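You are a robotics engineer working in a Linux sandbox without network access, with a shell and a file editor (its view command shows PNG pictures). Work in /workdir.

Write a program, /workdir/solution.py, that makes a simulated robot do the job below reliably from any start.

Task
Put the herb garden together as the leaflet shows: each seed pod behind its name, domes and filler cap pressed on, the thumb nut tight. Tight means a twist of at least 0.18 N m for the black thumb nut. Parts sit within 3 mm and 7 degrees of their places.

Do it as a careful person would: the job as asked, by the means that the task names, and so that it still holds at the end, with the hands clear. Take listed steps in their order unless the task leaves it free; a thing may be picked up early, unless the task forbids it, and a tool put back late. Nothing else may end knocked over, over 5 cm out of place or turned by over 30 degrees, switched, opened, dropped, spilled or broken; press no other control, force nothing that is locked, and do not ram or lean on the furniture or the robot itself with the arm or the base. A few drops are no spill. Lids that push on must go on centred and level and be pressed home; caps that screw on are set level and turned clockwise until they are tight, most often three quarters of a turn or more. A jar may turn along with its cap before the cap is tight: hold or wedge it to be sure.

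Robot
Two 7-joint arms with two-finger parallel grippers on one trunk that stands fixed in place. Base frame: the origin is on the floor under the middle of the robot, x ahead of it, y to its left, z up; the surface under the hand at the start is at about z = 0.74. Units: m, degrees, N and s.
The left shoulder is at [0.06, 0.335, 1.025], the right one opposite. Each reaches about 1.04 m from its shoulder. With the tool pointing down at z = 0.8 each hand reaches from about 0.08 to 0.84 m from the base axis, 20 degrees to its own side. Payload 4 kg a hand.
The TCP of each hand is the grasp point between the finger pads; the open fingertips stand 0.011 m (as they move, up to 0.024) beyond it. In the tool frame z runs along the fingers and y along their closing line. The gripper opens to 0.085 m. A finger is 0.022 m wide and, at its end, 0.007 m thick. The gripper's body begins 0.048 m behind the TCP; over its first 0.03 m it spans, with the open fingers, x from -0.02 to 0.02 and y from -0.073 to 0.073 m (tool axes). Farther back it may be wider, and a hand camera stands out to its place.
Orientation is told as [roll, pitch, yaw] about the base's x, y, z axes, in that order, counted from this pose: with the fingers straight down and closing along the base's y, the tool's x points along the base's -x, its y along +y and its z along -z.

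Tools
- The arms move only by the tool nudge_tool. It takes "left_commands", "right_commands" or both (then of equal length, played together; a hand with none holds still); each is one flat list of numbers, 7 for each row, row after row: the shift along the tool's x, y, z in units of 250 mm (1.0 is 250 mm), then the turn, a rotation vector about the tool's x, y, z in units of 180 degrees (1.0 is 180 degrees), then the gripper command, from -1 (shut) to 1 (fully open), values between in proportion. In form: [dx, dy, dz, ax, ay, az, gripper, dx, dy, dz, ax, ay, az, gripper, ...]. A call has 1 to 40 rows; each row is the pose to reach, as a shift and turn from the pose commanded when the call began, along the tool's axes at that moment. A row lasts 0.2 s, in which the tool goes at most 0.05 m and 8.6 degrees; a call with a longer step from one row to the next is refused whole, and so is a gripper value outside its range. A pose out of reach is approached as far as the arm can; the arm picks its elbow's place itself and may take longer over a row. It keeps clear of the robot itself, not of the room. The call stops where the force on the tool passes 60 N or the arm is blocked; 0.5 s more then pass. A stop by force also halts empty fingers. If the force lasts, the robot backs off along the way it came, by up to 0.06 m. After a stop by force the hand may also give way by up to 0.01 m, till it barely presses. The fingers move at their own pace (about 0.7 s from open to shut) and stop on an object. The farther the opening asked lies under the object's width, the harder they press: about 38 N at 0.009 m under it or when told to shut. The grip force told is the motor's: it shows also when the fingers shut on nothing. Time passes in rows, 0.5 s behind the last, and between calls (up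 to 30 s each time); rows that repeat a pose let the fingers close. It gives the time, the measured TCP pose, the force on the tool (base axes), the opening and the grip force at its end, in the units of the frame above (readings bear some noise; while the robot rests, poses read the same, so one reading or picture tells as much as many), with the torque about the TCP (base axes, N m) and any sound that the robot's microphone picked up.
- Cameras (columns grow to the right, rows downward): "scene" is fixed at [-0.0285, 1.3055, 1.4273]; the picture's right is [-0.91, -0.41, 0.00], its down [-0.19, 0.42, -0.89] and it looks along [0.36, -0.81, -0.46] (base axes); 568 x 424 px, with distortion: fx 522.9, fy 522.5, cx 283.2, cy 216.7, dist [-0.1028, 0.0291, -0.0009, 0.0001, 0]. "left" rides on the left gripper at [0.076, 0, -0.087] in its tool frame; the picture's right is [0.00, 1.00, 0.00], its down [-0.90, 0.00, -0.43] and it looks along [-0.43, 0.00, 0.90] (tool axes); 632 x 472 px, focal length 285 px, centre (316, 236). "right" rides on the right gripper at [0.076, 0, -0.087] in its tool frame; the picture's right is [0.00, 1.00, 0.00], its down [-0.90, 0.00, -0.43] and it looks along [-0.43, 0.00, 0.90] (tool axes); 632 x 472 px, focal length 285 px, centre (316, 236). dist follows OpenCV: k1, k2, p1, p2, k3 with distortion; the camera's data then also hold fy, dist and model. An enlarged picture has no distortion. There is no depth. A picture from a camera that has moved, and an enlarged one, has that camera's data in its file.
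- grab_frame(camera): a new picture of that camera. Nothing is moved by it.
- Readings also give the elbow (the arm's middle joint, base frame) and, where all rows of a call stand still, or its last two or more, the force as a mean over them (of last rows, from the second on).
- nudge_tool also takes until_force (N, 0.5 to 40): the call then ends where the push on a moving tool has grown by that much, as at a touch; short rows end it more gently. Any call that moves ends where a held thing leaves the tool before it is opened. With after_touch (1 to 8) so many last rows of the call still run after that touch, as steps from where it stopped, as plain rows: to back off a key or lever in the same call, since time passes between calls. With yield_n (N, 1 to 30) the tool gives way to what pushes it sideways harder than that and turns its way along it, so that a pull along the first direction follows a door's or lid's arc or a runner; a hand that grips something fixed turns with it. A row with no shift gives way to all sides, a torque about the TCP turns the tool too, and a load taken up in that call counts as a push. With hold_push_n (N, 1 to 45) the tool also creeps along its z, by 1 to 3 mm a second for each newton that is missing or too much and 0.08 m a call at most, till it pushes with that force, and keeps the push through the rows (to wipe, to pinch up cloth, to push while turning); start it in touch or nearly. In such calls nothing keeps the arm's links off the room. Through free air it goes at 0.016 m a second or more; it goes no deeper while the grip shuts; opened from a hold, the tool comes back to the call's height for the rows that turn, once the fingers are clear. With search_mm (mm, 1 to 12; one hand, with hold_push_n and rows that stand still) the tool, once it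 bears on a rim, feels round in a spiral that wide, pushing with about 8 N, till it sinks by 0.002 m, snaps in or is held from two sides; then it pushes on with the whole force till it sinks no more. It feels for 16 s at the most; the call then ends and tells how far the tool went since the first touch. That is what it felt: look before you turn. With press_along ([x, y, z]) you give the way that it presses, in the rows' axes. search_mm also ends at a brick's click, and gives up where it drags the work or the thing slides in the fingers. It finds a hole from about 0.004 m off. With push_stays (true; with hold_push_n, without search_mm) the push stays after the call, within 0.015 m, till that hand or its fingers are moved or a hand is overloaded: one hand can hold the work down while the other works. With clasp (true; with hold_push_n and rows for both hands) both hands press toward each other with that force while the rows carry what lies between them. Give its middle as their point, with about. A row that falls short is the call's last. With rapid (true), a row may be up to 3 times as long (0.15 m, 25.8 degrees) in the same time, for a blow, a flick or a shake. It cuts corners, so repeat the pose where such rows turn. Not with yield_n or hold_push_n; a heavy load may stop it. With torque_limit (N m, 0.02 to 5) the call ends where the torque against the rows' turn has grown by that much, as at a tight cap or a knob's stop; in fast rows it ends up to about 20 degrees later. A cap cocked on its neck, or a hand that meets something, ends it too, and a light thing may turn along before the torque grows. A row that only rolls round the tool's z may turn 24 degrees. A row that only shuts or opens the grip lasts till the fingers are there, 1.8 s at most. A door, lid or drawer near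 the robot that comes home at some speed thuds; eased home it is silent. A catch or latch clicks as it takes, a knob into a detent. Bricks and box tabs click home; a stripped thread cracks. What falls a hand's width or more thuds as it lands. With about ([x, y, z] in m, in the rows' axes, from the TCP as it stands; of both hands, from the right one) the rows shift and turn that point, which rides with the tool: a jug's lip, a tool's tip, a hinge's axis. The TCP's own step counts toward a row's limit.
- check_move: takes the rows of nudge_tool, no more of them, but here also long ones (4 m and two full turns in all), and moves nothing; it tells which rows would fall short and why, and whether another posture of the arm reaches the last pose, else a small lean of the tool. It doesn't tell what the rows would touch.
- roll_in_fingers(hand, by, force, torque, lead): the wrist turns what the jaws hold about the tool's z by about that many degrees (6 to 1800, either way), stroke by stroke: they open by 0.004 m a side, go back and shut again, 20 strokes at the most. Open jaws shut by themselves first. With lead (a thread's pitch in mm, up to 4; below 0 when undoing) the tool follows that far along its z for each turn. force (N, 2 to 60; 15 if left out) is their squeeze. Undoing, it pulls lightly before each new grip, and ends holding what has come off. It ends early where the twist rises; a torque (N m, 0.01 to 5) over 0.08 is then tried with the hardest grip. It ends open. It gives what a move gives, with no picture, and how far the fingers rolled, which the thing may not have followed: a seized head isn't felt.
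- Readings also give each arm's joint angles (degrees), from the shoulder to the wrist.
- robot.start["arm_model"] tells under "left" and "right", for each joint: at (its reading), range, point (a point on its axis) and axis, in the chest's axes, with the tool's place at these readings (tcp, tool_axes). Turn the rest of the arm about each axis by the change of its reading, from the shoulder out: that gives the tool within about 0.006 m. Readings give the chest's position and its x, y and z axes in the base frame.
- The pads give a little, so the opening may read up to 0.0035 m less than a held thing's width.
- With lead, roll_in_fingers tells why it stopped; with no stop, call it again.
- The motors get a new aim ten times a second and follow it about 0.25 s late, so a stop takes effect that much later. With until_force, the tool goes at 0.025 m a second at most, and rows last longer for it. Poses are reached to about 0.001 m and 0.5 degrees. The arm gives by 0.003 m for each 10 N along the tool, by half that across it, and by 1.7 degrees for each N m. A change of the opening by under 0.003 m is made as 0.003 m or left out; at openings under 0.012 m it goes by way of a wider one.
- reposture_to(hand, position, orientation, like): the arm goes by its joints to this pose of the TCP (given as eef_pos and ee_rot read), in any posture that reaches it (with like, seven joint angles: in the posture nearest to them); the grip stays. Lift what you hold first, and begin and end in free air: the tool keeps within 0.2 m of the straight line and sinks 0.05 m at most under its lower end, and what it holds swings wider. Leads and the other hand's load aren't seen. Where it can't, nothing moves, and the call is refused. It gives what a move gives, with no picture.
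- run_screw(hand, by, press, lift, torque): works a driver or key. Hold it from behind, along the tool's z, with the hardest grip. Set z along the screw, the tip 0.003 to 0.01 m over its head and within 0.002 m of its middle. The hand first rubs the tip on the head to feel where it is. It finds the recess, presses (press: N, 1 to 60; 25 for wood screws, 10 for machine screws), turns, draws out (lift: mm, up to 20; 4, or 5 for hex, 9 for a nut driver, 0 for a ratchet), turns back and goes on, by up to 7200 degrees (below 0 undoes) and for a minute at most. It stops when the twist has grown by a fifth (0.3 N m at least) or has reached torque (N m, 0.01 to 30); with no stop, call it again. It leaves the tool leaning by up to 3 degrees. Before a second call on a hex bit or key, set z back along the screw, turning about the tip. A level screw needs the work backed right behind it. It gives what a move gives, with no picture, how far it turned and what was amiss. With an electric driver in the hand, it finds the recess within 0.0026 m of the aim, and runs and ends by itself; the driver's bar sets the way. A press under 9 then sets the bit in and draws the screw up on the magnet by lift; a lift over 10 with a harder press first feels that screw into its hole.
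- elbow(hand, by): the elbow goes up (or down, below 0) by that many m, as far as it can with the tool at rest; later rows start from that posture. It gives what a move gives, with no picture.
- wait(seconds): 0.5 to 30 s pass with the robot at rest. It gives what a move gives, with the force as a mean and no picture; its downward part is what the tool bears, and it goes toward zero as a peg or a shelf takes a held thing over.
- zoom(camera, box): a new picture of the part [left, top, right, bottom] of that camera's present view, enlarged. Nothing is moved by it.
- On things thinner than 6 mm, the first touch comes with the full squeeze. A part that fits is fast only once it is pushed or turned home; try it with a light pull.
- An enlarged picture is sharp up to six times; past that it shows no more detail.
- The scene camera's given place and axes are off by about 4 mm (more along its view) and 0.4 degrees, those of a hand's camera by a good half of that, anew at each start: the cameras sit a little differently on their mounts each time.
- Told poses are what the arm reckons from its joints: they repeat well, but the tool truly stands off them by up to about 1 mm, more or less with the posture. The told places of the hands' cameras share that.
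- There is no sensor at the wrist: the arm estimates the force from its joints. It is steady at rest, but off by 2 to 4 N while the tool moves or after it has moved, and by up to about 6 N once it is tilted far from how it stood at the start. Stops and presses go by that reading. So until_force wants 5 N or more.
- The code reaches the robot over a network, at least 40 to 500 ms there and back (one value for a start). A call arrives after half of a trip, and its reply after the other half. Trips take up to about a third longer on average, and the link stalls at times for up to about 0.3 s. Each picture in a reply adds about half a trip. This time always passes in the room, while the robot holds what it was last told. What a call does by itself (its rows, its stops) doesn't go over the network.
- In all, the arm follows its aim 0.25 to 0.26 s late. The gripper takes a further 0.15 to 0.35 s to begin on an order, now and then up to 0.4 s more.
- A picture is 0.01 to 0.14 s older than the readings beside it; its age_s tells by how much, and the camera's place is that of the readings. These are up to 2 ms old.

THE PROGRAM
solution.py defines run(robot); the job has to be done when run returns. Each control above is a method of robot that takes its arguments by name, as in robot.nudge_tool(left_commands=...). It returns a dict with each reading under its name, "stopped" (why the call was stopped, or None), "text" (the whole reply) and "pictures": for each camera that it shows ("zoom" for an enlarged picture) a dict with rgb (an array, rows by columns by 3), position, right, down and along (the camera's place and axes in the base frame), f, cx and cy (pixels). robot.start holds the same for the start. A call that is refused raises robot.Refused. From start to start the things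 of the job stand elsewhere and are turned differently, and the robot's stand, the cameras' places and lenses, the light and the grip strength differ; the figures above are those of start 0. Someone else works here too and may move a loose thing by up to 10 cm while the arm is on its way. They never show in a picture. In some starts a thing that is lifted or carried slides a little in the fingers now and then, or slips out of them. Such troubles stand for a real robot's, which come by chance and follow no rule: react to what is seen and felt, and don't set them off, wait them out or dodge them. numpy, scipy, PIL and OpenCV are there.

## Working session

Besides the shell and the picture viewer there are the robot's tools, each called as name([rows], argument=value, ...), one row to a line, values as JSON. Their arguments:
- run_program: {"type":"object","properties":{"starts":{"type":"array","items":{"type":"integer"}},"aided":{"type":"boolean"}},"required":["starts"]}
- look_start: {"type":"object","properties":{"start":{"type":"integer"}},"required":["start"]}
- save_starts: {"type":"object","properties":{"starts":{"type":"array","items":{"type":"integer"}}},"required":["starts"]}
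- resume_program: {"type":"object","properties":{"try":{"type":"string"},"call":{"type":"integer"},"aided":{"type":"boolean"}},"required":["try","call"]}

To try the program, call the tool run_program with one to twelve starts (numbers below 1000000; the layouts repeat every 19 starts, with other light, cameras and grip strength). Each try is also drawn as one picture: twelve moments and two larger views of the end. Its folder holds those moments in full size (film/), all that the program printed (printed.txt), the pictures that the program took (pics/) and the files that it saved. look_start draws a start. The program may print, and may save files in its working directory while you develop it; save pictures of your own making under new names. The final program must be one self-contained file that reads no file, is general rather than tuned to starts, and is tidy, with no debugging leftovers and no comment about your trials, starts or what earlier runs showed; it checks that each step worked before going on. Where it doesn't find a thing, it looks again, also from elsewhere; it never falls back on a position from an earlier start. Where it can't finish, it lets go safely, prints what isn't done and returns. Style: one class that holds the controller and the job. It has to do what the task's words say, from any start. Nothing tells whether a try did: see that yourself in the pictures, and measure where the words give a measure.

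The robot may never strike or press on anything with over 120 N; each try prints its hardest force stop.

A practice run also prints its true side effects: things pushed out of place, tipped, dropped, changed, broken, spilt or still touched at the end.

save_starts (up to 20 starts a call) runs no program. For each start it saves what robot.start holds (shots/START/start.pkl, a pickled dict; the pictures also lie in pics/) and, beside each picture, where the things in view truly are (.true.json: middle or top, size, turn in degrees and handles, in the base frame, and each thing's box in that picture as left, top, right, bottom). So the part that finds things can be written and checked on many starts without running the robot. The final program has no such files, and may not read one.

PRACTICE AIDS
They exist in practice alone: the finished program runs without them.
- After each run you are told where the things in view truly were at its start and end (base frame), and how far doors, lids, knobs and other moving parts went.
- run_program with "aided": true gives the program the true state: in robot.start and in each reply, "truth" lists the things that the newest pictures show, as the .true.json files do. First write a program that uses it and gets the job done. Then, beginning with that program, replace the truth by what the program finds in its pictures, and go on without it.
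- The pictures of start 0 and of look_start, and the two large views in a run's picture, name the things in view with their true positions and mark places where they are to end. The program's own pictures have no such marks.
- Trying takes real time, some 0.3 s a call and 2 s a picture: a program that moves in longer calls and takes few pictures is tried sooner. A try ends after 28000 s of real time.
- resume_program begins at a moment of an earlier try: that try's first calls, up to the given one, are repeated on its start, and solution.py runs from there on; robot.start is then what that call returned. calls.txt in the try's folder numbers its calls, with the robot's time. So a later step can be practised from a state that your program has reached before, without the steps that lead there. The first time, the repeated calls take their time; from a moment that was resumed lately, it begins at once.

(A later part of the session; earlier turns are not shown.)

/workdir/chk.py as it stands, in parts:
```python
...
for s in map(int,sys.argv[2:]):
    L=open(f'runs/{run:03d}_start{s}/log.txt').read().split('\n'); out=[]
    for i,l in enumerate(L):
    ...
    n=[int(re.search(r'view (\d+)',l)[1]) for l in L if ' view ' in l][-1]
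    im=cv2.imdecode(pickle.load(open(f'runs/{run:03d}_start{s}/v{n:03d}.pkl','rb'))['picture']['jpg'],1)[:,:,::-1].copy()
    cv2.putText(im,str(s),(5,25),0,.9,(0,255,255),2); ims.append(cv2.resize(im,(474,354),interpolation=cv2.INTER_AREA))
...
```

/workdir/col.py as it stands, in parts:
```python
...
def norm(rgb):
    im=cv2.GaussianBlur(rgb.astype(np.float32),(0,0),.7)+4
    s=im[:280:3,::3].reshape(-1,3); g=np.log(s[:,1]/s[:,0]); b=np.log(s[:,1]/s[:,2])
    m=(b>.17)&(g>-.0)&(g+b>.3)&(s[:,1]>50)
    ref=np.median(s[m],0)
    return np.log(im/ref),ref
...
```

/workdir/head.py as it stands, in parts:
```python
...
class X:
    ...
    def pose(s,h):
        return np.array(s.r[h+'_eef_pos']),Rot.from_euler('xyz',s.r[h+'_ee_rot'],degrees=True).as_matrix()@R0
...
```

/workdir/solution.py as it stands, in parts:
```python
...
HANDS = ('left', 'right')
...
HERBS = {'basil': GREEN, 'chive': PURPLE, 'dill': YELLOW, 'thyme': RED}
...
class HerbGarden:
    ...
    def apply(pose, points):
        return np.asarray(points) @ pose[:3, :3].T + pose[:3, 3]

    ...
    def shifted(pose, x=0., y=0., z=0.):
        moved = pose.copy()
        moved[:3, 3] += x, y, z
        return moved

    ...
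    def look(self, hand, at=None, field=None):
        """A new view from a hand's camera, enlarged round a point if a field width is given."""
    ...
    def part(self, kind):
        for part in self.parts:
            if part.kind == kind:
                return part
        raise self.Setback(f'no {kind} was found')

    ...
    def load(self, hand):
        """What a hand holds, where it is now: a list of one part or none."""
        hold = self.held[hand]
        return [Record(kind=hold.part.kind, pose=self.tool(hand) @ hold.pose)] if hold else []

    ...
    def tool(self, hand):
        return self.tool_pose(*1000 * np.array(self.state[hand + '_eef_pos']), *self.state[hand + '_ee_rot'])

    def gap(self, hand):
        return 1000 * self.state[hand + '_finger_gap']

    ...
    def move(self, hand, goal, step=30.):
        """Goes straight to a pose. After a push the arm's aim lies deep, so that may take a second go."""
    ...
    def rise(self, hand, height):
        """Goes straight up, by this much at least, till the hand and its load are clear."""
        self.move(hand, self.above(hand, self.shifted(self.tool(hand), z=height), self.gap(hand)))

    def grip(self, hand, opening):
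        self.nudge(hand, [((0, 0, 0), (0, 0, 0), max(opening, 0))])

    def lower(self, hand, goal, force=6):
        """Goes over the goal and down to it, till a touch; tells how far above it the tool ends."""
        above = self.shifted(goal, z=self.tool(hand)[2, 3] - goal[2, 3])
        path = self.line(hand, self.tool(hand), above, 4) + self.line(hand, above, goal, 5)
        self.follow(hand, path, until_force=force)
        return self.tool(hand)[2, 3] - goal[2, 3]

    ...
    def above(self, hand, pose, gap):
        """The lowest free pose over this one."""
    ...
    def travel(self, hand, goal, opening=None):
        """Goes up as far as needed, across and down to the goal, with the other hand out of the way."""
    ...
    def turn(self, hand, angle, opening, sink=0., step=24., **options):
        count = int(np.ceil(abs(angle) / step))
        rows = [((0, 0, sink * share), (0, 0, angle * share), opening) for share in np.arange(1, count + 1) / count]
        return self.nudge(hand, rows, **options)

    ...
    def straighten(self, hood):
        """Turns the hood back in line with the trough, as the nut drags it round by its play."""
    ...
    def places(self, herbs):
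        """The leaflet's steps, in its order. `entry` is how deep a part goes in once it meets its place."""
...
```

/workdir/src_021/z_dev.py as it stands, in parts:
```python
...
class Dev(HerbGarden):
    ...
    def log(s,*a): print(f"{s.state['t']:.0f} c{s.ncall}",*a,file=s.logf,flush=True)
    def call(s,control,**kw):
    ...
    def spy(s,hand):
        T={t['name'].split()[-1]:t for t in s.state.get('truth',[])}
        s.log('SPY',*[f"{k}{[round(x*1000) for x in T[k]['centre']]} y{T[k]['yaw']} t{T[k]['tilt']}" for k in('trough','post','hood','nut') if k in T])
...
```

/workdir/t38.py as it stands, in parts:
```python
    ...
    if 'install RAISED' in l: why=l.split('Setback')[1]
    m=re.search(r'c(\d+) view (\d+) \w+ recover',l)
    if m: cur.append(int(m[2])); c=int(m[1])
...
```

```bash
cd /workdir; for s in 59 68 60; do d=runs/021_start$s; echo $d; n=$(grep -n "tighten" $d/log.txt | tail -1 | cut -d: -f1); sed -n "$((n-38)),$((n))p" $d/log.txt | sed -E 's/\[[-0-9.]+, [-0-9.]+, ([-0-9.]+)\] \[([-0-9., ]+)\] F \[[-0-9., ]+\]/z\1 [\2]/' | grep -v " view " | cut -c1-130; done
```

```text
runs/021_start59
678 c324   . l 1  z967.4 [0.3, -0.3, -72.4] Tz 0.13 g 29.7 20.3 q7 -128.5  
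683 c325   . l 11  z967.7 [-0.9, -0.5, 27.4] Tz -0.17 g 29.7 20.2 q7 88.1  
685 c326   . l 1  z968.2 [-0.4, -0.2, 27.4] Tz 0.05 g 42.3 0.1 q7 88.6  
690 c327   . l 11  z967.1 [0.5, -0.2, -72.8] Tz 0.0 g 42.3 0.1 q7 -128.1  
692 c328   . l 1  z967.2 [0.4, -0.2, -72.8] Tz -0.01 g 29.7 17.7 q7 -128.1  
696 c329   . l 11  z967.0 [-0.9, -0.1, 27.1] Tz -0.02 g 29.7 19.9 q7 88.8  
698 c330   . l 1  z967.2 [-0.4, -0.1, 27.0] Tz -0.01 g 41.6 0.0 q7 89.1  
703 c331   . l 11  z967.4 [0.4, -0.2, -72.0] Tz -0.14 g 42.0 0.1 q7 -128.8  
704 c332   . l 1  z967.7 [0.3, -0.2, -72.2] Tz 0.01 g 30.1 16.8 q7 -128.7  
709 c333   . l 11  z967.5 [-1.0, -0.3, 27.7] Tz 0.04 g 30.1 19.9 q7 88.0  
710 c334   . l 1  z967.6 [-0.9, -0.3, 27.3] Tz -0.09 g 30.1 33.9 q7 88.5  
712 c335   . l 5  z967.6 [-0.9, -0.3, 7.5] Tz 0.07 g 30.1 33.4 q7 107.6  
714 c336   . l 1  z967.5 [-0.4, -0.2, 7.5] Tz -0.05 g 42.0 0.0 q7 107.8  
714 c336 resists False (37s)
715 c337   . l 1  z967.5 [-0.4, -0.2, 7.5] Tz -0.05 g 42.0 0.0 q7 107.8  
720 c338   . l 12  z968.2 [0.4, -0.3, -72.3] Tz -0.06 g 42.0 0.0 q7 -126.4  
721 c339   . l 1  z967.9 [0.3, -0.3, -72.4] Tz 0.0 g 29.7 20.8 q7 -126.3  
726 c340   . l 11  z967.8 [-1.1, -0.2, 27.5] Tz 0.1 g 29.0 20.5 q7 88.5  
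727 c341   . l 1  z967.8 [-1.1, 0.0, 27.1] Tz 0.04 g 29.0 33.7 q7 89.0  
729 c342   . l 5  z967.8 [-1.1, -0.3, 7.7] Tz 0.06 g 29.0 33.8 q7 107.5  
731 c343   . l 1  z967.9 [-0.4, -0.3, 7.6] Tz -0.02 g 42.3 0.0 q7 107.8  
731 c343 resists False (42s)
732 c344   . l 1  z967.9 [-0.4, -0.3, 7.6] Tz -0.02 g 42.3 0.1 q7 107.8  
737 c345   . l 12  z967.6 [0.5, -0.3, -72.8] Tz -0.12 g 42.3 0.1 q7 -125.7  
738 c346   . l 1  z967.1 [0.5, -0.3, -72.6] Tz -0.09 g 29.7 20.8 q7 -125.8  
743 c347   . l 11  z967.9 [-0.6, -0.3, 27.6] Tz 0.26 g 30.1 18.8 q7 88.9  
744 c348   . l 1  z967.9 [-0.7, -0.3, 27.5] Tz 0.31 g 30.1 33.6 q7 88.9  
746 c349   . l 5  z968.1 [-0.6, -0.7, 7.9] Tz 0.43 g 29.7 31.1 q7 107.5  
747 c350   . l 1  z967.5 [-0.1, -0.5, 7.3] Tz -0.02 g 42.3 0.0 q7 108.1  
747 c350 resists True (37s)
748 c351   . l 1  z967.5 [-0.1, -0.5, 7.4] Tz -0.02 g 42.3 0.1 q7 108.1  
753 c352   . l 12  z966.8 [0.3, -0.3, -72.7] Tz -0.03 g 42.3 0.2 q7 -128.7  
755 c353   . l 1  z967.2 [0.1, -0.3, -72.9] Tz -0.08 g 29.7 20.4 q7 -128.6  
760 c354   . l 11  z968.4 [-0.6, -0.4, 27.3] Tz 0.2 g 30.1 19.7 q7 90.8  
761 c355   . l 1  z968.5 [-0.9, -0.5, 27.5] Tz 0.19 g 30.1 33.5 q7 90.4  
763 c356   . l 5  z968.4 [-0.4, -0.6, 7.4] Tz 0.33 g 29.7 32.0 q7 109.6  
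764 c357   . l 1  z967.3 [-0.4, -0.6, 7.3] Tz 0.06 g 42.3 0.1 q7 109.5  
764 c357 resists True (44s)
764 c357 tighten  (756s)
runs/021_start68
630 c339   . r 1  z968.0 [0.2, 0.1, -3.0] Tz 0.0 g 29.6 16.1 q7 119.9  
634 c340   . r 11  z967.7 [-0.4, -0.1, 97.1] Tz 0.01 g 29.6 16.7 q7 -77.2  
635 c341   . r 1  z967.8 [0.0, -0.2, 97.2] Tz -0.11 g 42.5 0.1 q7 -77.2  
640 c342   . r 11  z967.9 [0.4, -0.1, -3.0] Tz -0.15 g 42.5 0.0 q7 116.5  
641 c343   . r 1  z967.9 [0.4, -0.1, -2.5] Tz -0.09 g 29.6 21.2 q7 117.0  
645 c344   . r 11  z967.6 [-0.7, -0.1, 97.3] Tz -0.03 g 29.6 20.8 q7 -76.9  
646 c345   . r 1  z967.5 [0.0, 0.0, 97.2] Tz -0.02 g 42.5 0.0 q7 -77.2  
651 c346   . r 11  z967.9 [0.3, 0.0, -2.3] Tz -0.08 g 42.5 0.1 q7 117.4  
653 c347   . r 1  z968.0 [0.3, 0.0, -2.4] Tz -0.06 g 29.6 16.8 q7 117.2  
657 c348   . r 11  z967.7 [-0.4, -0.2, 97.6] Tz -0.15 g 29.6 17.0 q7 -76.7  
658 c349   . r 1  z967.7 [-0.4, -0.1, 97.7] Tz -0.16 g 29.6 41.3 q7 -76.6  
660 c350   . r 5  z967.9 [-0.2, 0.0, 77.5] Tz -0.08 g 29.6 42.2 q7 -95.8  
661 c351   . r 1  z967.9 [-0.2, 0.0, 77.5] Tz -0.11 g 42.5 0.0 q7 -95.7  
661 c351 resists False (27s)
662 c352   . r 1  z967.9 [-0.2, 0.0, 77.5] Tz -0.11 g 42.5 0.0 q7 -95.7  
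667 c353   . r 12  z967.5 [0.3, -0.1, -2.1] Tz -0.08 g 42.5 0.1 q7 119.3  
668 c354   . r 1  z967.9 [0.2, -0.1, -2.2] Tz 0.02 g 29.6 21.0 q7 119.3  
673 c355   . r 11  z967.5 [-0.5, -0.3, 97.4] Tz -0.11 g 29.6 21.1 q7 -76.9  
674 c356   . r 1  z967.4 [-0.3, -0.2, 97.5] Tz -0.07 g 29.6 42.9 q7 -77.0  
675 c357   . r 5  z967.4 [-0.3, -0.3, 77.5] Tz -0.1 g 29.6 42.7 q7 -95.6  
677 c358   . r 1  z967.4 [-0.3, -0.3, 77.5] Tz -0.1 g 42.1 0.1 q7 -95.6  
677 c358 resists False (29s)
678 c359   . r 1  z967.4 [-0.3, -0.3, 77.5] Tz -0.1 g 42.1 0.2 q7 -95.6  
682 c360   . r 12  z967.7 [0.3, -0.2, -2.4] Tz -0.11 g 42.1 0.1 q7 118.0  
684 c361   . r 1  z967.9 [0.2, -0.2, -2.5] Tz -0.14 g 29.6 16.7 q7 118.0  
688 c362   . r 11  z968.5 [-0.3, -0.1, 97.7] Tz 0.07 g 30.0 20.3 q7 -76.4  
689 c363   . r 1  z968.5 [-0.5, -0.1, 97.9] Tz 0.16 g 30.0 42.2 q7 -76.1  
691 c364   . r 5  z968.4 [-0.2, -0.2, 77.9] Tz 0.31 g 29.3 39.7 q7 -95.0  
692 c365   . r 1  z967.6 [-0.1, -0.2, 77.4] Tz -0.07 g 42.5 0.1 q7 -95.4  
692 c365 resists True (40s)
693 c366   . r 1  z967.8 [-0.2, -0.2, 77.4] Tz -0.07 g 42.5 0.0 q7 -95.4  
698 c367   . r 12  z967.6 [0.3, 0.0, -2.5] Tz 0.02 g 42.5 0.0 q7 117.2  
699 c368   . r 1  z967.7 [0.3, 0.0, -2.6] Tz 0.06 g 29.6 17.7 q7 117.1  
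703 c369   . r 11  z967.9 [-0.2, -0.2, 97.8] Tz 0.12 g 29.6 17.5 q7 -76.4  
704 c370   . r 1  z967.9 [-0.4, -0.1, 97.7] Tz 0.1 g 29.6 41.9 q7 -76.6  
706 c371   . r 5  z968.1 [-0.5, -0.2, 78.2] Tz 0.17 g 29.6 40.9 q7 -94.9  
707 c372   . r 1  z967.4 [0.0, -0.3, 77.7] Tz -0.12 g 42.5 0.0 q7 -95.2  
707 c372 resists True (30s)
707 c372 tighten  (627s)
runs/021_start60
678 c371   . l 1  z967.6 [0.0, 0.2, -57.8] Tz 0.16 g 29.9 16.9 q7 -129.2  
684 c372   . l 11  z967.0 [0.1, -0.2, 42.3] Tz 0.03 g 29.7 16.4 q7 90.1  
686 c373   . l 1  z967.8 [0.1, -0.2, 42.3] Tz 0.08 g 42.1 0.1 q7 90.1  
690 c374   . l 11  z967.9 [0.1, 0.2, -57.7] Tz 0.01 g 42.1 0.1 q7 -129.4  
692 c375   . l 1  z967.4 [0.1, 0.2, -57.9] Tz 0.02 g 29.7 16.7 q7 -129.3  
696 c376   . l 11  z966.8 [0.1, -0.3, 42.0] Tz 0.06 g 29.7 17.1 q7 90.3  
698 c377   . l 1  z966.9 [0.2, -0.3, 42.0] Tz 0.03 g 42.3 0.0 q7 90.4  
702 c378   . l 11  z967.4 [0.0, 0.2, -57.5] Tz 0.01 g 42.3 0.1 q7 -129.5  
704 c379   . l 1  z967.3 [-0.1, 0.3, -57.7] Tz 0.0 g 29.7 17.6 q7 -129.4  
709 c380   . l 11  z967.6 [0.1, -0.2, 42.3] Tz 0.05 g 29.7 17.2 q7 90.3  
710 c381   . l 1  z968.1 [0.1, -0.2, 42.3] Tz 0.04 g 29.7 43.8 q7 90.3  
712 c382   . l 5  z967.7 [0.3, -0.1, 22.1] Tz 0.08 g 29.7 42.8 q7 109.9  
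714 c383   . l 1  z967.5 [0.3, 0.0, 22.1] Tz -0.06 g 42.1 0.0 q7 109.9  
714 c383 resists False (41s)
714 c384   . l 1  z967.6 [0.3, 0.0, 22.1] Tz -0.07 g 42.1 0.2 q7 109.9  
720 c385   . l 12  z967.2 [0.1, 0.2, -57.6] Tz 0.02 g 42.1 0.0 q7 -131.8  
721 c386   . l 1  z967.1 [0.0, 0.3, -57.6] Tz 0.02 g 29.7 16.4 q7 -131.8  
726 c387   . l 11  z966.8 [0.2, -0.2, 42.2] Tz 0.05 g 29.7 16.6 q7 90.4  
728 c388   . l 1  z967.9 [0.2, -0.2, 42.3] Tz 0.04 g 29.7 43.0 q7 90.5  
729 c389   . l 5  z967.9 [0.4, 0.1, 22.2] Tz 0.12 g 29.7 42.9 q7 110.1  
731 c390   . l 1  z967.2 [0.4, 0.0, 22.2] Tz 0.02 g 42.1 0.1 q7 110.0  
731 c390 resists False (40s)
732 c391   . l 1  z967.4 [0.4, 0.0, 22.2] Tz 0.03 g 42.1 0.2 q7 110.0  
737 c392   . l 12  z966.9 [0.0, 0.0, -57.6] Tz 0.0 g 42.1 0.0 q7 -130.7  
738 c393   . l 1  z966.9 [0.0, 0.0, -57.7] Tz 0.02 g 29.7 17.5 q7 -130.7  
743 c394   . l 11  z967.7 [0.0, -0.3, 42.6] Tz 0.25 g 29.7 14.9 q7 92.7  
744 c395   . l 1  z967.7 [0.0, -0.3, 42.7] Tz 0.15 g 29.7 42.8 q7 92.7  
746 c396   . l 5  z967.5 [0.2, -0.4, 23.7] Tz 0.66 g 29.2 43.7 q7 110.8  
747 c397   . l 1  z967.1 [0.2, -0.3, 22.1] Tz 0.06 g 42.3 0.1 q7 112.1  
747 c397 resists True (27s)
748 c398   . l 1  z967.3 [0.2, -0.4, 22.1] Tz 0.06 g 42.3 0.1 q7 112.1  
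753 c399   . l 12  z966.7 [0.1, 0.2, -57.5] Tz 0.03 g 42.3 0.1 q7 -129.5  
754 c400   . l 1  z967.3 [0.0, 0.2, -57.6] Tz -0.02 g 29.7 17.6 q7 -129.4  
759 c401   . l 11  z967.7 [0.1, -0.3, 42.5] Tz 0.31 g 29.7 17.9 q7 89.8  
760 c402   . l 1  z967.7 [-0.1, -0.4, 42.8] Tz 0.21 g 29.7 43.3 q7 89.3  
762 c403   . l 5  z967.7 [0.3, -0.1, 23.3] Tz 0.77 g 29.2 44.1 q7 108.5  
763 c404   . l 1  z967.4 [0.3, -0.1, 22.3] Tz 0.12 g 42.3 0.1 q7 109.4  
763 c404 resists True (25s)
763 c404 tighten  (821s)
```

```bash
cd /workdir; cat > mkres.py <<'E'
# writes src/x_state.py with the parts known at the first view after a call: mkres.py RUN START CALL
import sys,re,pickle,numpy as np
run,s,c=map(int,sys.argv[1:4]); L=open(f'runs/{run:03d}_start{s}/log.txt').read()
n=next(int(m[2]) for m in re.finditer(r'c(\d+) view (\d+)',L) if int(m[1])>c)
d=pickle.load(open(f'runs/{run:03d}_start{s}/v{n:03d}.pkl','rb'))
open('src/x_state.py','w').write('STATE='+repr(dict(hand=d['hand'],parts=[(k,p.round(4).tolist(),pl) for k,p,pl in d['parts']],mount={h:m.round(6).tolist() for h,m in d['mount'].items()},mat={h:np.asarray(m).tolist() for h,m in d['mat'].items()}))+'''
def restore(s):
    s.parts=[Record(kind=k,pose=np.array(p),place=None,upset=False,seated=pl) for k,p,pl in STATE['parts']]
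    s.mount={h:np.array(m) for h,m in STATE['mount'].items()}; s.mat_colour={h:np.array(m) for h,m in STATE['mat'].items()}
    s.steps=s.places(HERBS); s.working=STATE['hand']; s.mat=np.float32([(300,-600),(900,-600),(900,600),(300,600)])
    for pl in s.steps:
        pl.base=s.part(pl.on); want=pl.base.pose@pl.pose; pl.hand=s.working; pl.snaps=-1
        c=[p for p in s.parts if p.kind==pl.kind and p.seated and not p.place]
        if c:
            p=min(c,key=lambda p:np.linalg.norm((p.pose-want)[:3,3])); p.place=pl; pl.part=p; pl.pose=np.linalg.inv(pl.base.pose)@p.pose
    pics={h:s.call('grab_frame',camera=h)['pictures'][h] for h in HANDS}; s.robot.start['pictures']=pics
    s.opening={h:s.gap(h) for h in HANDS}
''')
print(n,d['hand'])
E
cat > src/x_tw.py <<'E'
def shot(g,h,tag):
    g.tag=tag; g.look(h,g.apply(g.steps[-1].part.pose,(0,0,10)),50); g.spy(h)
def probe(g,h,steps):
    for d in steps:
        g.grip(h,18); t0=g.state[h+'_wrist_torque'][2]; g.turn(h,d,18,step=4); t=g.state[h+'_wrist_torque'][2]
        g.grip(h,42); t1=g.state[h+'_wrist_torque'][2]; g.turn(h,-d,42); shot(g,h,f'probe {d} T {t-t1:.2f} {t-t0:.2f}')
def run(robot):
    g=Dev(robot)
    try:
        restore(g); h=g.working; home=g.tool(h)
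        shot(g,h,'first'); g.call('wait',seconds=30); shot(g,h,'waited')
        if MODE=='B':
            g.rise(h,45); g.straighten(g.part('hood'))
            g.travel(h,g.above(h,g.shifted(home,z=45),42),42); g.move(h,g.shifted(home,z=20)); g.lower(h,home); shot(g,h,'straightened')
        probe(g,h,(3,4,6,8,10,12,16,20,20,20,20))
        probe(g,h,(-4,-6,-8,-10,-10,-10,-10,-10))
    except Exception:
        g.log(traceback.format_exc()); print(traceback.format_exc()[-300:])
E
python mkres.py 21 68 372; sed -n 368,376p runs/021_start68/calls.txt; echo "MODE='A'" > src/x_mode.py; sh mk.sh z_dev.py x_state.py x_mode.py x_tw.py; python -c "import ast;ast.parse(open('solution.py').read())"
```

```text
89 right
368 698.8 s nudge_tool
369 703.1 s nudge_tool
370 704.4 s nudge_tool
371 706.0 s nudge_tool
372 707.4 s nudge_tool
373 709.2 s nudge_tool
374 709.3 s grab_frame
375 713.0 s nudge_tool
376 713.2 s grab_frame
```

resume_program(try="021_start68", call=372, aided=true)

```text
start 68: the program ran to its end; ended at 843 s after 100 calls; force stops 0; side effects: none; picture: runs/022_start68/film.png
truly, at the start (base frame, m): herb trough middle [0.506, -0.083, 0.776], turned -93.0 degrees; grey planter deck middle [0.332, -0.072, 0.755], turned -92.0 degrees; net basket middle [0.316, -0.345, 0.768], turned 28.0 degrees; green basil pod middle [0.401, -0.375, 0.767], turned -67.0 degrees; net basket middle [0.47, -0.307, 0.768], turned -123.0 degrees; purple chive pod middle [0.383, -0.311, 0.767], turned 164.0 degrees; net basket middle [0.688, -0.092, 0.768], turned -62.0 degrees; yellow dill pod middle [0.711, -0.404, 0.767], turned 33.0 degrees; net basket middle [0.691, -0.253, 0.768], turned 105.0 degrees; red thyme pod middle [0.306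, -0.41, 0.767], turned 8.0 degrees; orange dipstick middle [0.447, 0.228, 0.775], turned -19.0 degrees; lamp post middle [0.57, 0.145, 0.836], turned -90.0 degrees; white lamp hood middle [0.368, 0.373, 0.75], turned 9.0 degrees; clear dome middle [0.349, -0.577, 0.758], turned -92.0 degrees; clear dome middle [0.385, -0.446, 0.758], turned 4.0 degrees; clear dome middle [0.487, -0.498, 0.758], turned -90.0 degrees
truly, at the end (base frame, m): herb trough middle [0.495, -0.075, 0.776], turned -93.0 degrees; grey planter deck middle [0.477, -0.073, 0.819], turned -93.0 degrees; net basket middle [0.476, 0.044, 0.798], turned 71.0 degrees; green basil pod middle [0.476, 0.045, 0.813], turned -25.0 degrees; net basket middle [0.471, -0.022, 0.798], turned -98.0 degrees; purple chive pod middle [0.47, -0.022, 0.813], turned -169.0 degrees; net basket middle [0.467, -0.122, 0.798], turned -50.0 degrees; yellow dill pod middle [0.468, -0.122, 0.813], turned 76.0 degrees; net basket middle [0.464, -0.189, 0.798], turned 117.0 degrees; red thyme pod middle [0.465, -0.19, 0.813], turned 50.0 degrees; orange dipstick middle [0.517, 0.008, 0.795], turned 23.0 degrees; lamp post middle [0.554, -0.079, 0.861], turned -93.0 degrees; white lamp hood middle [0.506, -0.073, 0.929], turned -97.0 degrees; clear dome middle [0.476, 0.044, 0.837], turned -3.0 degrees; clear dome middle [0.471, -0.022, 0.837], turned 58.0 degrees; clear dome middle [0.467, -0.122, 0.837], turned -33.0 degrees
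```

```bash
cd /workdir; grep -E "view|SPY" runs/022_start68/log.txt | paste - - | sed -E 's/trough\[[^]]*\] //' | cut -c1-170; python - <<'E'
import pickle,cv2,numpy as np
ims=[]
for n in range(21):
    d=pickle.load(open(f'runs/022_start68/v{n:03d}.pkl','rb')); im=cv2.imdecode(d['picture']['jpg'],1)[:,:,::-1].copy()
    im=(255*(im/255.)**.5).astype(np.uint8)[20:260,130:500]; cv2.putText(im,str(n)+' '+d['tag'],(5,20),0,.6,(0,255,255),2); ims.append(im)
while len(ims)%5: ims.append(ims[0]*0)
cv2.imwrite('v/m1.png',np.vstack([np.hstack(ims[i:i+5]) for i in range(0,len(ims),5)]))
E
```

```text
707 c3 view 0 right first	707 c3 SPY y-93.0 t0 post[554, -78, 861] y-93.0 t1 hood[507, -72, 929] y-97.0 t1
739 c5 view 1 right waited	739 c5 SPY y-93.0 t0 post[554, -78, 861] y-93.0 t1 hood[507, -72, 929] y-97.0 t1
744 c10 view 2 right probe 3 T 0.21 0.24	744 c10 SPY y-93.0 t0 post[554, -78, 861] y-93.0 t1 hood[507, -72, 929] y-97.0 t1
749 c15 view 3 right probe 4 T 0.25 0.20	749 c15 SPY y-93.0 t0 post[554, -78, 861] y-93.0 t1 hood[507, -72, 929] y-97.0 t1
753 c20 view 4 right probe 6 T 0.52 0.50	753 c20 SPY y-93.0 t0 post[554, -78, 861] y-93.0 t1 hood[507, -72, 929] y-97.0 t1
759 c25 view 5 right probe 8 T 0.43 0.61	759 c25 SPY y-93.0 t0 post[554, -78, 861] y-93.0 t1 hood[507, -72, 929] y-97.0 t1
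764 c30 view 6 right probe 10 T 0.43 0.55	764 c30 SPY y-93.0 t0 post[554, -78, 861] y-93.0 t1 hood[507, -72, 929] y-97.0 t1
769 c35 view 7 right probe 12 T 0.47 0.45	769 c35 SPY y-93.0 t0 post[554, -78, 861] y-93.0 t1 hood[507, -72, 929] y-97.0 t1
775 c40 view 8 right probe 16 T 0.48 0.47	775 c40 SPY y-93.0 t0 post[554, -78, 861] y-93.0 t1 hood[507, -72, 929] y-97.0 t1
780 c45 view 9 right probe 20 T 0.37 0.24	780 c45 SPY y-93.0 t0 post[554, -78, 861] y-93.0 t1 hood[507, -72, 929] y-97.0 t1
786 c50 view 10 right probe 20 T 0.45 0.50	786 c50 SPY y-93.0 t0 post[554, -78, 861] y-93.0 t1 hood[507, -72, 929] y-97.0 t1
793 c55 view 11 right probe 20 T 0.43 0.47	793 c55 SPY y-93.0 t0 post[554, -78, 861] y-93.0 t1 hood[507, -72, 929] y-97.0 t1
799 c60 view 12 right probe 20 T 0.20 0.38	799 c60 SPY y-93.0 t0 post[554, -78, 861] y-93.0 t1 hood[507, -72, 929] y-97.0 t1
804 c65 view 13 right probe -4 T -0.39 -0.49	804 c65 SPY y-93.0 t0 post[554, -78, 861] y-93.0 t1 hood[507, -72, 929] y-97.0 t1
809 c70 view 14 right probe -6 T -0.72 -0.77	809 c70 SPY y-93.0 t0 post[554, -78, 861] y-93.0 t1 hood[507, -72, 929] y-97.0 t1
815 c75 view 15 right probe -8 T -0.37 -0.32	815 c75 SPY y-93.0 t0 post[554, -78, 861] y-93.0 t1 hood[507, -72, 929] y-97.0 t1
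821 c80 view 16 right probe -10 T -0.37 -0.25	821 c80 SPY y-93.0 t0 post[554, -78, 861] y-93.0 t1 hood[507, -72, 929] y-97.0 t1
826 c85 view 17 right probe -10 T -0.26 -0.38	826 c85 SPY y-93.0 t0 post[554, -78, 861] y-93.0 t1 hood[507, -72, 929] y-97.0 t1
832 c90 view 18 right probe -10 T -0.11 -0.10	832 c90 SPY y-93.0 t0 post[554, -78, 861] y-93.0 t1 hood[506, -73, 929] y-97.0 t1
837 c95 view 19 right probe -10 T -0.05 0.02	837 c95 SPY y-93.0 t0 post[554, -78, 861] y-93.0 t1 hood[506, -73, 929] y-97.0 t1
842 c100 view 20 right probe -10 T -0.03 -0.07	842 c100 SPY y-93.0 t0 post[554, -79, 861] y-93.0 t1 hood[506, -73, 929] y-97.0 t1
```

View /workdir/v/m1.png

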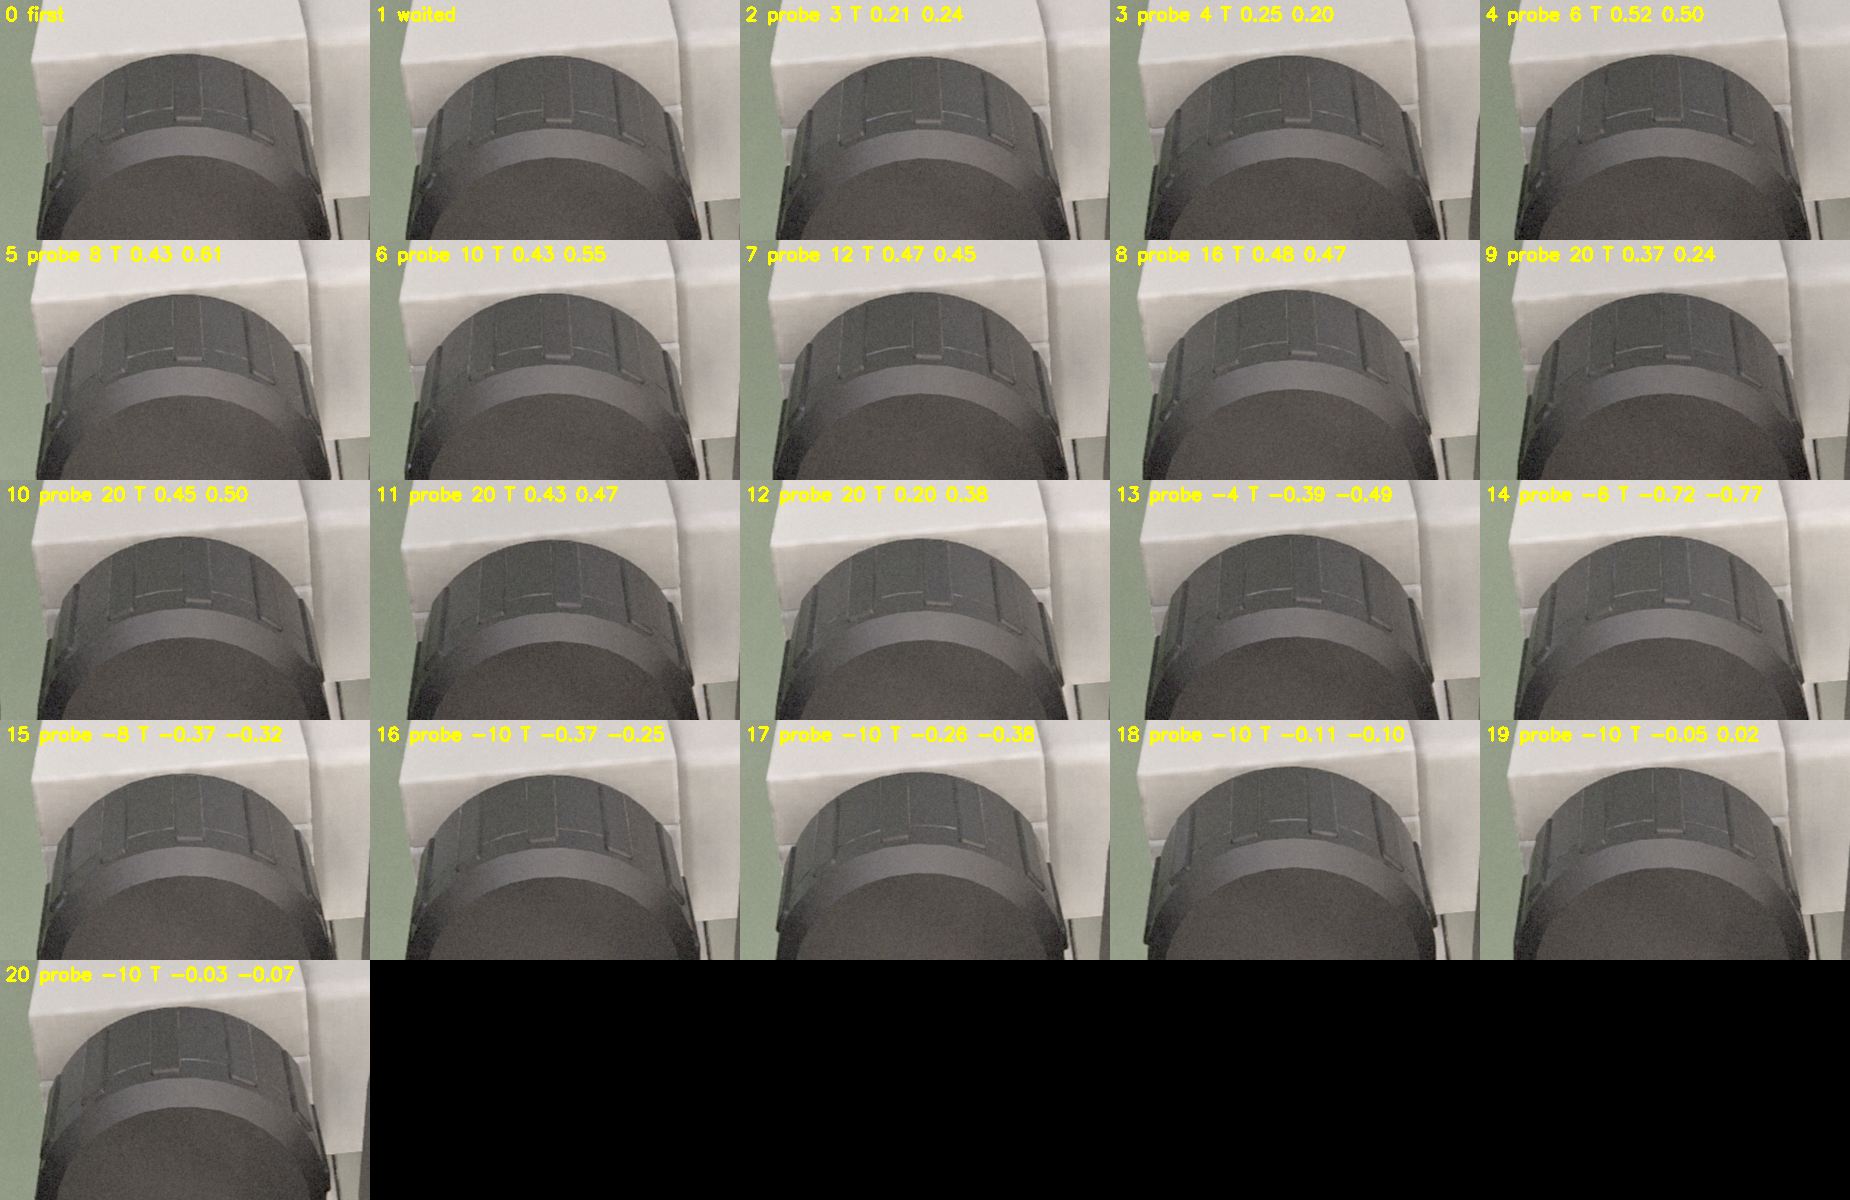

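```bash
cd /workdir; echo "MODE='B'" > src/x_mode.py; sh mk.sh z_dev.py x_state.py x_mode.py x_tw.py; cat > rb.py <<'E'
import pickle,cv2,numpy as np,sys,glob
ims=[]
for f in sorted(glob.glob(sys.argv[1]+'/v*.pkl')):
    d=pickle.load(open(f,'rb')); im=cv2.imdecode(d['picture']['jpg'],1)[:,:,::-1].copy()
    if d['picture']['f']<400: continue
    im=(255*(im/255.)**.5).astype(np.uint8)[20:260,130:500]; cv2.putText(im,f[-7:-4]+' '+d['tag'],(5,20),0,.6,(0,255,255),2); ims.append(im)
while len(ims)%5: ims.append(ims[0]*0)
cv2.imwrite('v/m1.png',np.vstack([np.hstack(ims[i:i+5]) for i in range(0,len(ims),5)]))
E
```

```text
(no output)
```

resume_program(try="021_start68", call=372, aided=true)

```text
start 68: the program ran to its end; ended at 862 s after 114 calls; force stops 0; side effects: none; picture: runs/023_start68/film.png
truly, at the start (base frame, m): herb trough middle [0.506, -0.083, 0.776], turned -93.0 degrees; grey planter deck middle [0.332, -0.072, 0.755], turned -92.0 degrees; net basket middle [0.316, -0.345, 0.768], turned 28.0 degrees; green basil pod middle [0.401, -0.375, 0.767], turned -67.0 degrees; net basket middle [0.47, -0.307, 0.768], turned -123.0 degrees; purple chive pod middle [0.383, -0.311, 0.767], turned 164.0 degrees; net basket middle [0.688, -0.092, 0.768], turned -62.0 degrees; yellow dill pod middle [0.711, -0.404, 0.767], turned 33.0 degrees; net basket middle [0.691, -0.253, 0.768], turned 105.0 degrees; red thyme pod middle [0.306, -0.41, 0.767], turned 8.0 degrees; orange dipstick middle [0.447, 0.228, 0.775], turned -19.0 degrees; lamp post middle [0.57, 0.145, 0.836], turned -90.0 degrees; white lamp hood middle [0.368, 0.373, 0.75], turned 9.0 degrees; clear dome middle [0.349, -0.577, 0.758], turned -92.0 degrees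; clear dome middle [0.385, -0.446, 0.758], turned 4.0 degrees; clear dome middle [0.487, -0.498, 0.758], turned -90.0 degrees
truly, at the end (base frame, m): herb trough middle [0.495, -0.075, 0.776], turned -93.0 degrees; grey planter deck middle [0.477, -0.073, 0.819], turned -93.0 degrees; net basket middle [0.476, 0.044, 0.798], turned 71.0 degrees; green basil pod middle [0.476, 0.045, 0.813], turned -25.0 degrees; net basket middle [0.471, -0.022, 0.798], turned -98.0 degrees; purple chive pod middle [0.47, -0.022, 0.813], turned -169.0 degrees; net basket middle [0.467, -0.122, 0.798], turned -50.0 degrees; yellow dill pod middle [0.468, -0.122, 0.813], turned 76.0 degrees; net basket middle [0.464, -0.189, 0.798], turned 117.0 degrees; red thyme pod middle [0.465, -0.19, 0.813], turned 50.0 degrees; orange dipstick middle [0.517, 0.008, 0.795], turned 23.0 degrees; lamp post middle [0.554, -0.079, 0.861], turned -93.0 degrees; white lamp hood middle [0.506, -0.076, 0.929], turned -93.0 degrees; clear dome middle [0.476, 0.044, 0.837], turned -3.0 degrees; clear dome middle [0.471, -0.022, 0.837], turned 58.0 degrees; clear dome middle [0.467, -0.122, 0.837], turned -33.0 degrees
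```

```bash
cd /workdir; grep -E "view|SPY" runs/023_start68/log.txt | sed -E 's/trough\[[^]]*\] //' | cut -c1-120; python rb.py runs/023_start68
```

```text
707 c3 view 0 right first
707 c3 SPY y-93.0 t0 post[554, -78, 861] y-93.0 t1 hood[507, -72, 929] y-97.0 t1
739 c5 view 1 right waited
739 c5 SPY y-93.0 t0 post[554, -78, 861] y-93.0 t1 hood[507, -72, 929] y-97.0 t1
744 c8 view 2 right straighten
744 c8 SPY y-93.0 t0 post[554, -78, 861] y-93.0 t1 hood[507, -72, 929] y-97.0 t1
755 c15 view 3 right straighten
755 c15 SPY y-93.0 t0 post[554, -79, 861] y-93.0 t1 hood[506, -77, 929] y-93.0 t1
761 c19 view 4 right straightened
761 c19 SPY y-93.0 t0 post[554, -79, 861] y-93.0 t1 hood[506, -77, 929] y-93.0 t1
766 c24 view 5 right probe 3 T 0.33 0.32
766 c24 SPY y-93.0 t0 post[554, -78, 861] y-93.0 t1 hood[506, -76, 929] y-93.0 t1
771 c29 view 6 right probe 4 T 0.31 0.39
771 c29 SPY y-93.0 t0 post[554, -78, 861] y-93.0 t1 hood[506, -75, 929] y-93.0 t1
776 c34 view 7 right probe 6 T 0.36 0.37
776 c34 SPY y-93.0 t0 post[554, -78, 861] y-93.0 t1 hood[506, -75, 929] y-93.0 t1
781 c39 view 8 right probe 8 T 0.40 0.41
781 c39 SPY y-93.0 t0 post[554, -78, 861] y-93.0 t1 hood[506, -75, 929] y-93.0 t1
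786 c44 view 9 right probe 10 T 0.59 0.49
786 c44 SPY y-93.0 t0 post[554, -78, 861] y-93.0 t1 hood[506, -75, 929] y-94.0 t1
791 c49 view 10 right probe 12 T 0.51 0.49
791 c49 SPY y-93.0 t0 post[554, -78, 861] y-93.0 t1 hood[506, -75, 929] y-94.0 t1
797 c54 view 11 right probe 16 T 0.53 0.54
797 c54 SPY y-93.0 t0 post[554, -78, 861] y-93.0 t1 hood[506, -76, 929] y-94.0 t1
803 c59 view 12 right probe 20 T 0.34 0.41
803 c59 SPY y-93.0 t0 post[554, -78, 861] y-93.0 t1 hood[506, -75, 929] y-94.0 t1
809 c64 view 13 right probe 20 T 0.46 0.45
809 c64 SPY y-93.0 t0 post[554, -78, 861] y-93.0 t1 hood[506, -75, 929] y-94.0 t1
815 c69 view 14 right probe 20 T 0.46 0.30
815 c69 SPY y-93.0 t0 post[554, -78, 861] y-93.0 t1 hood[506, -75, 929] y-94.0 t1
820 c74 view 15 right probe 20 T 0.48 0.52
820 c74 SPY y-93.0 t0 post[554, -78, 861] y-93.0 t1 hood[506, -75, 929] y-94.0 t1
825 c79 view 16 right probe -4 T -0.40 -0.43
825 c79 SPY y-93.0 t0 post[554, -78, 861] y-93.0 t1 hood[506, -75, 929] y-94.0 t1
830 c84 view 17 right probe -6 T -0.41 -0.54
830 c84 SPY y-93.0 t0 post[554, -78, 861] y-93.0 t1 hood[506, -75, 929] y-94.0 t1
835 c89 view 18 right probe -8 T -0.24 -0.14
835 c89 SPY y-93.0 t0 post[554, -78, 861] y-93.0 t1 hood[506, -75, 929] y-94.0 t1
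841 c94 view 19 right probe -10 T -0.32 -0.26
841 c94 SPY y-93.0 t0 post[554, -78, 861] y-93.0 t1 hood[506, -75, 929] y-94.0 t1
846 c99 view 20 right probe -10 T -0.29 -0.14
846 c99 SPY y-93.0 t0 post[554, -78, 861] y-93.0 t1 hood[506, -75, 929] y-94.0 t1
851 c104 view 21 right probe -10 T -0.20 -0.10
851 c104 SPY y-93.0 t0 post[554, -79, 861] y-93.0 t1 hood[506, -76, 929] y-93.0 t1
856 c109 view 22 right probe -10 T -0.05 0.07
856 c109 SPY y-93.0 t0 post[554, -79, 861] y-93.0 t1 hood[506, -76, 929] y-93.0 t1
862 c114 view 23 right probe -10 T -0.04 0.03
862 c114 SPY y-93.0 t0 post[554, -79, 861] y-93.0 t1 hood[506, -76, 929] y-93.0 t1
```

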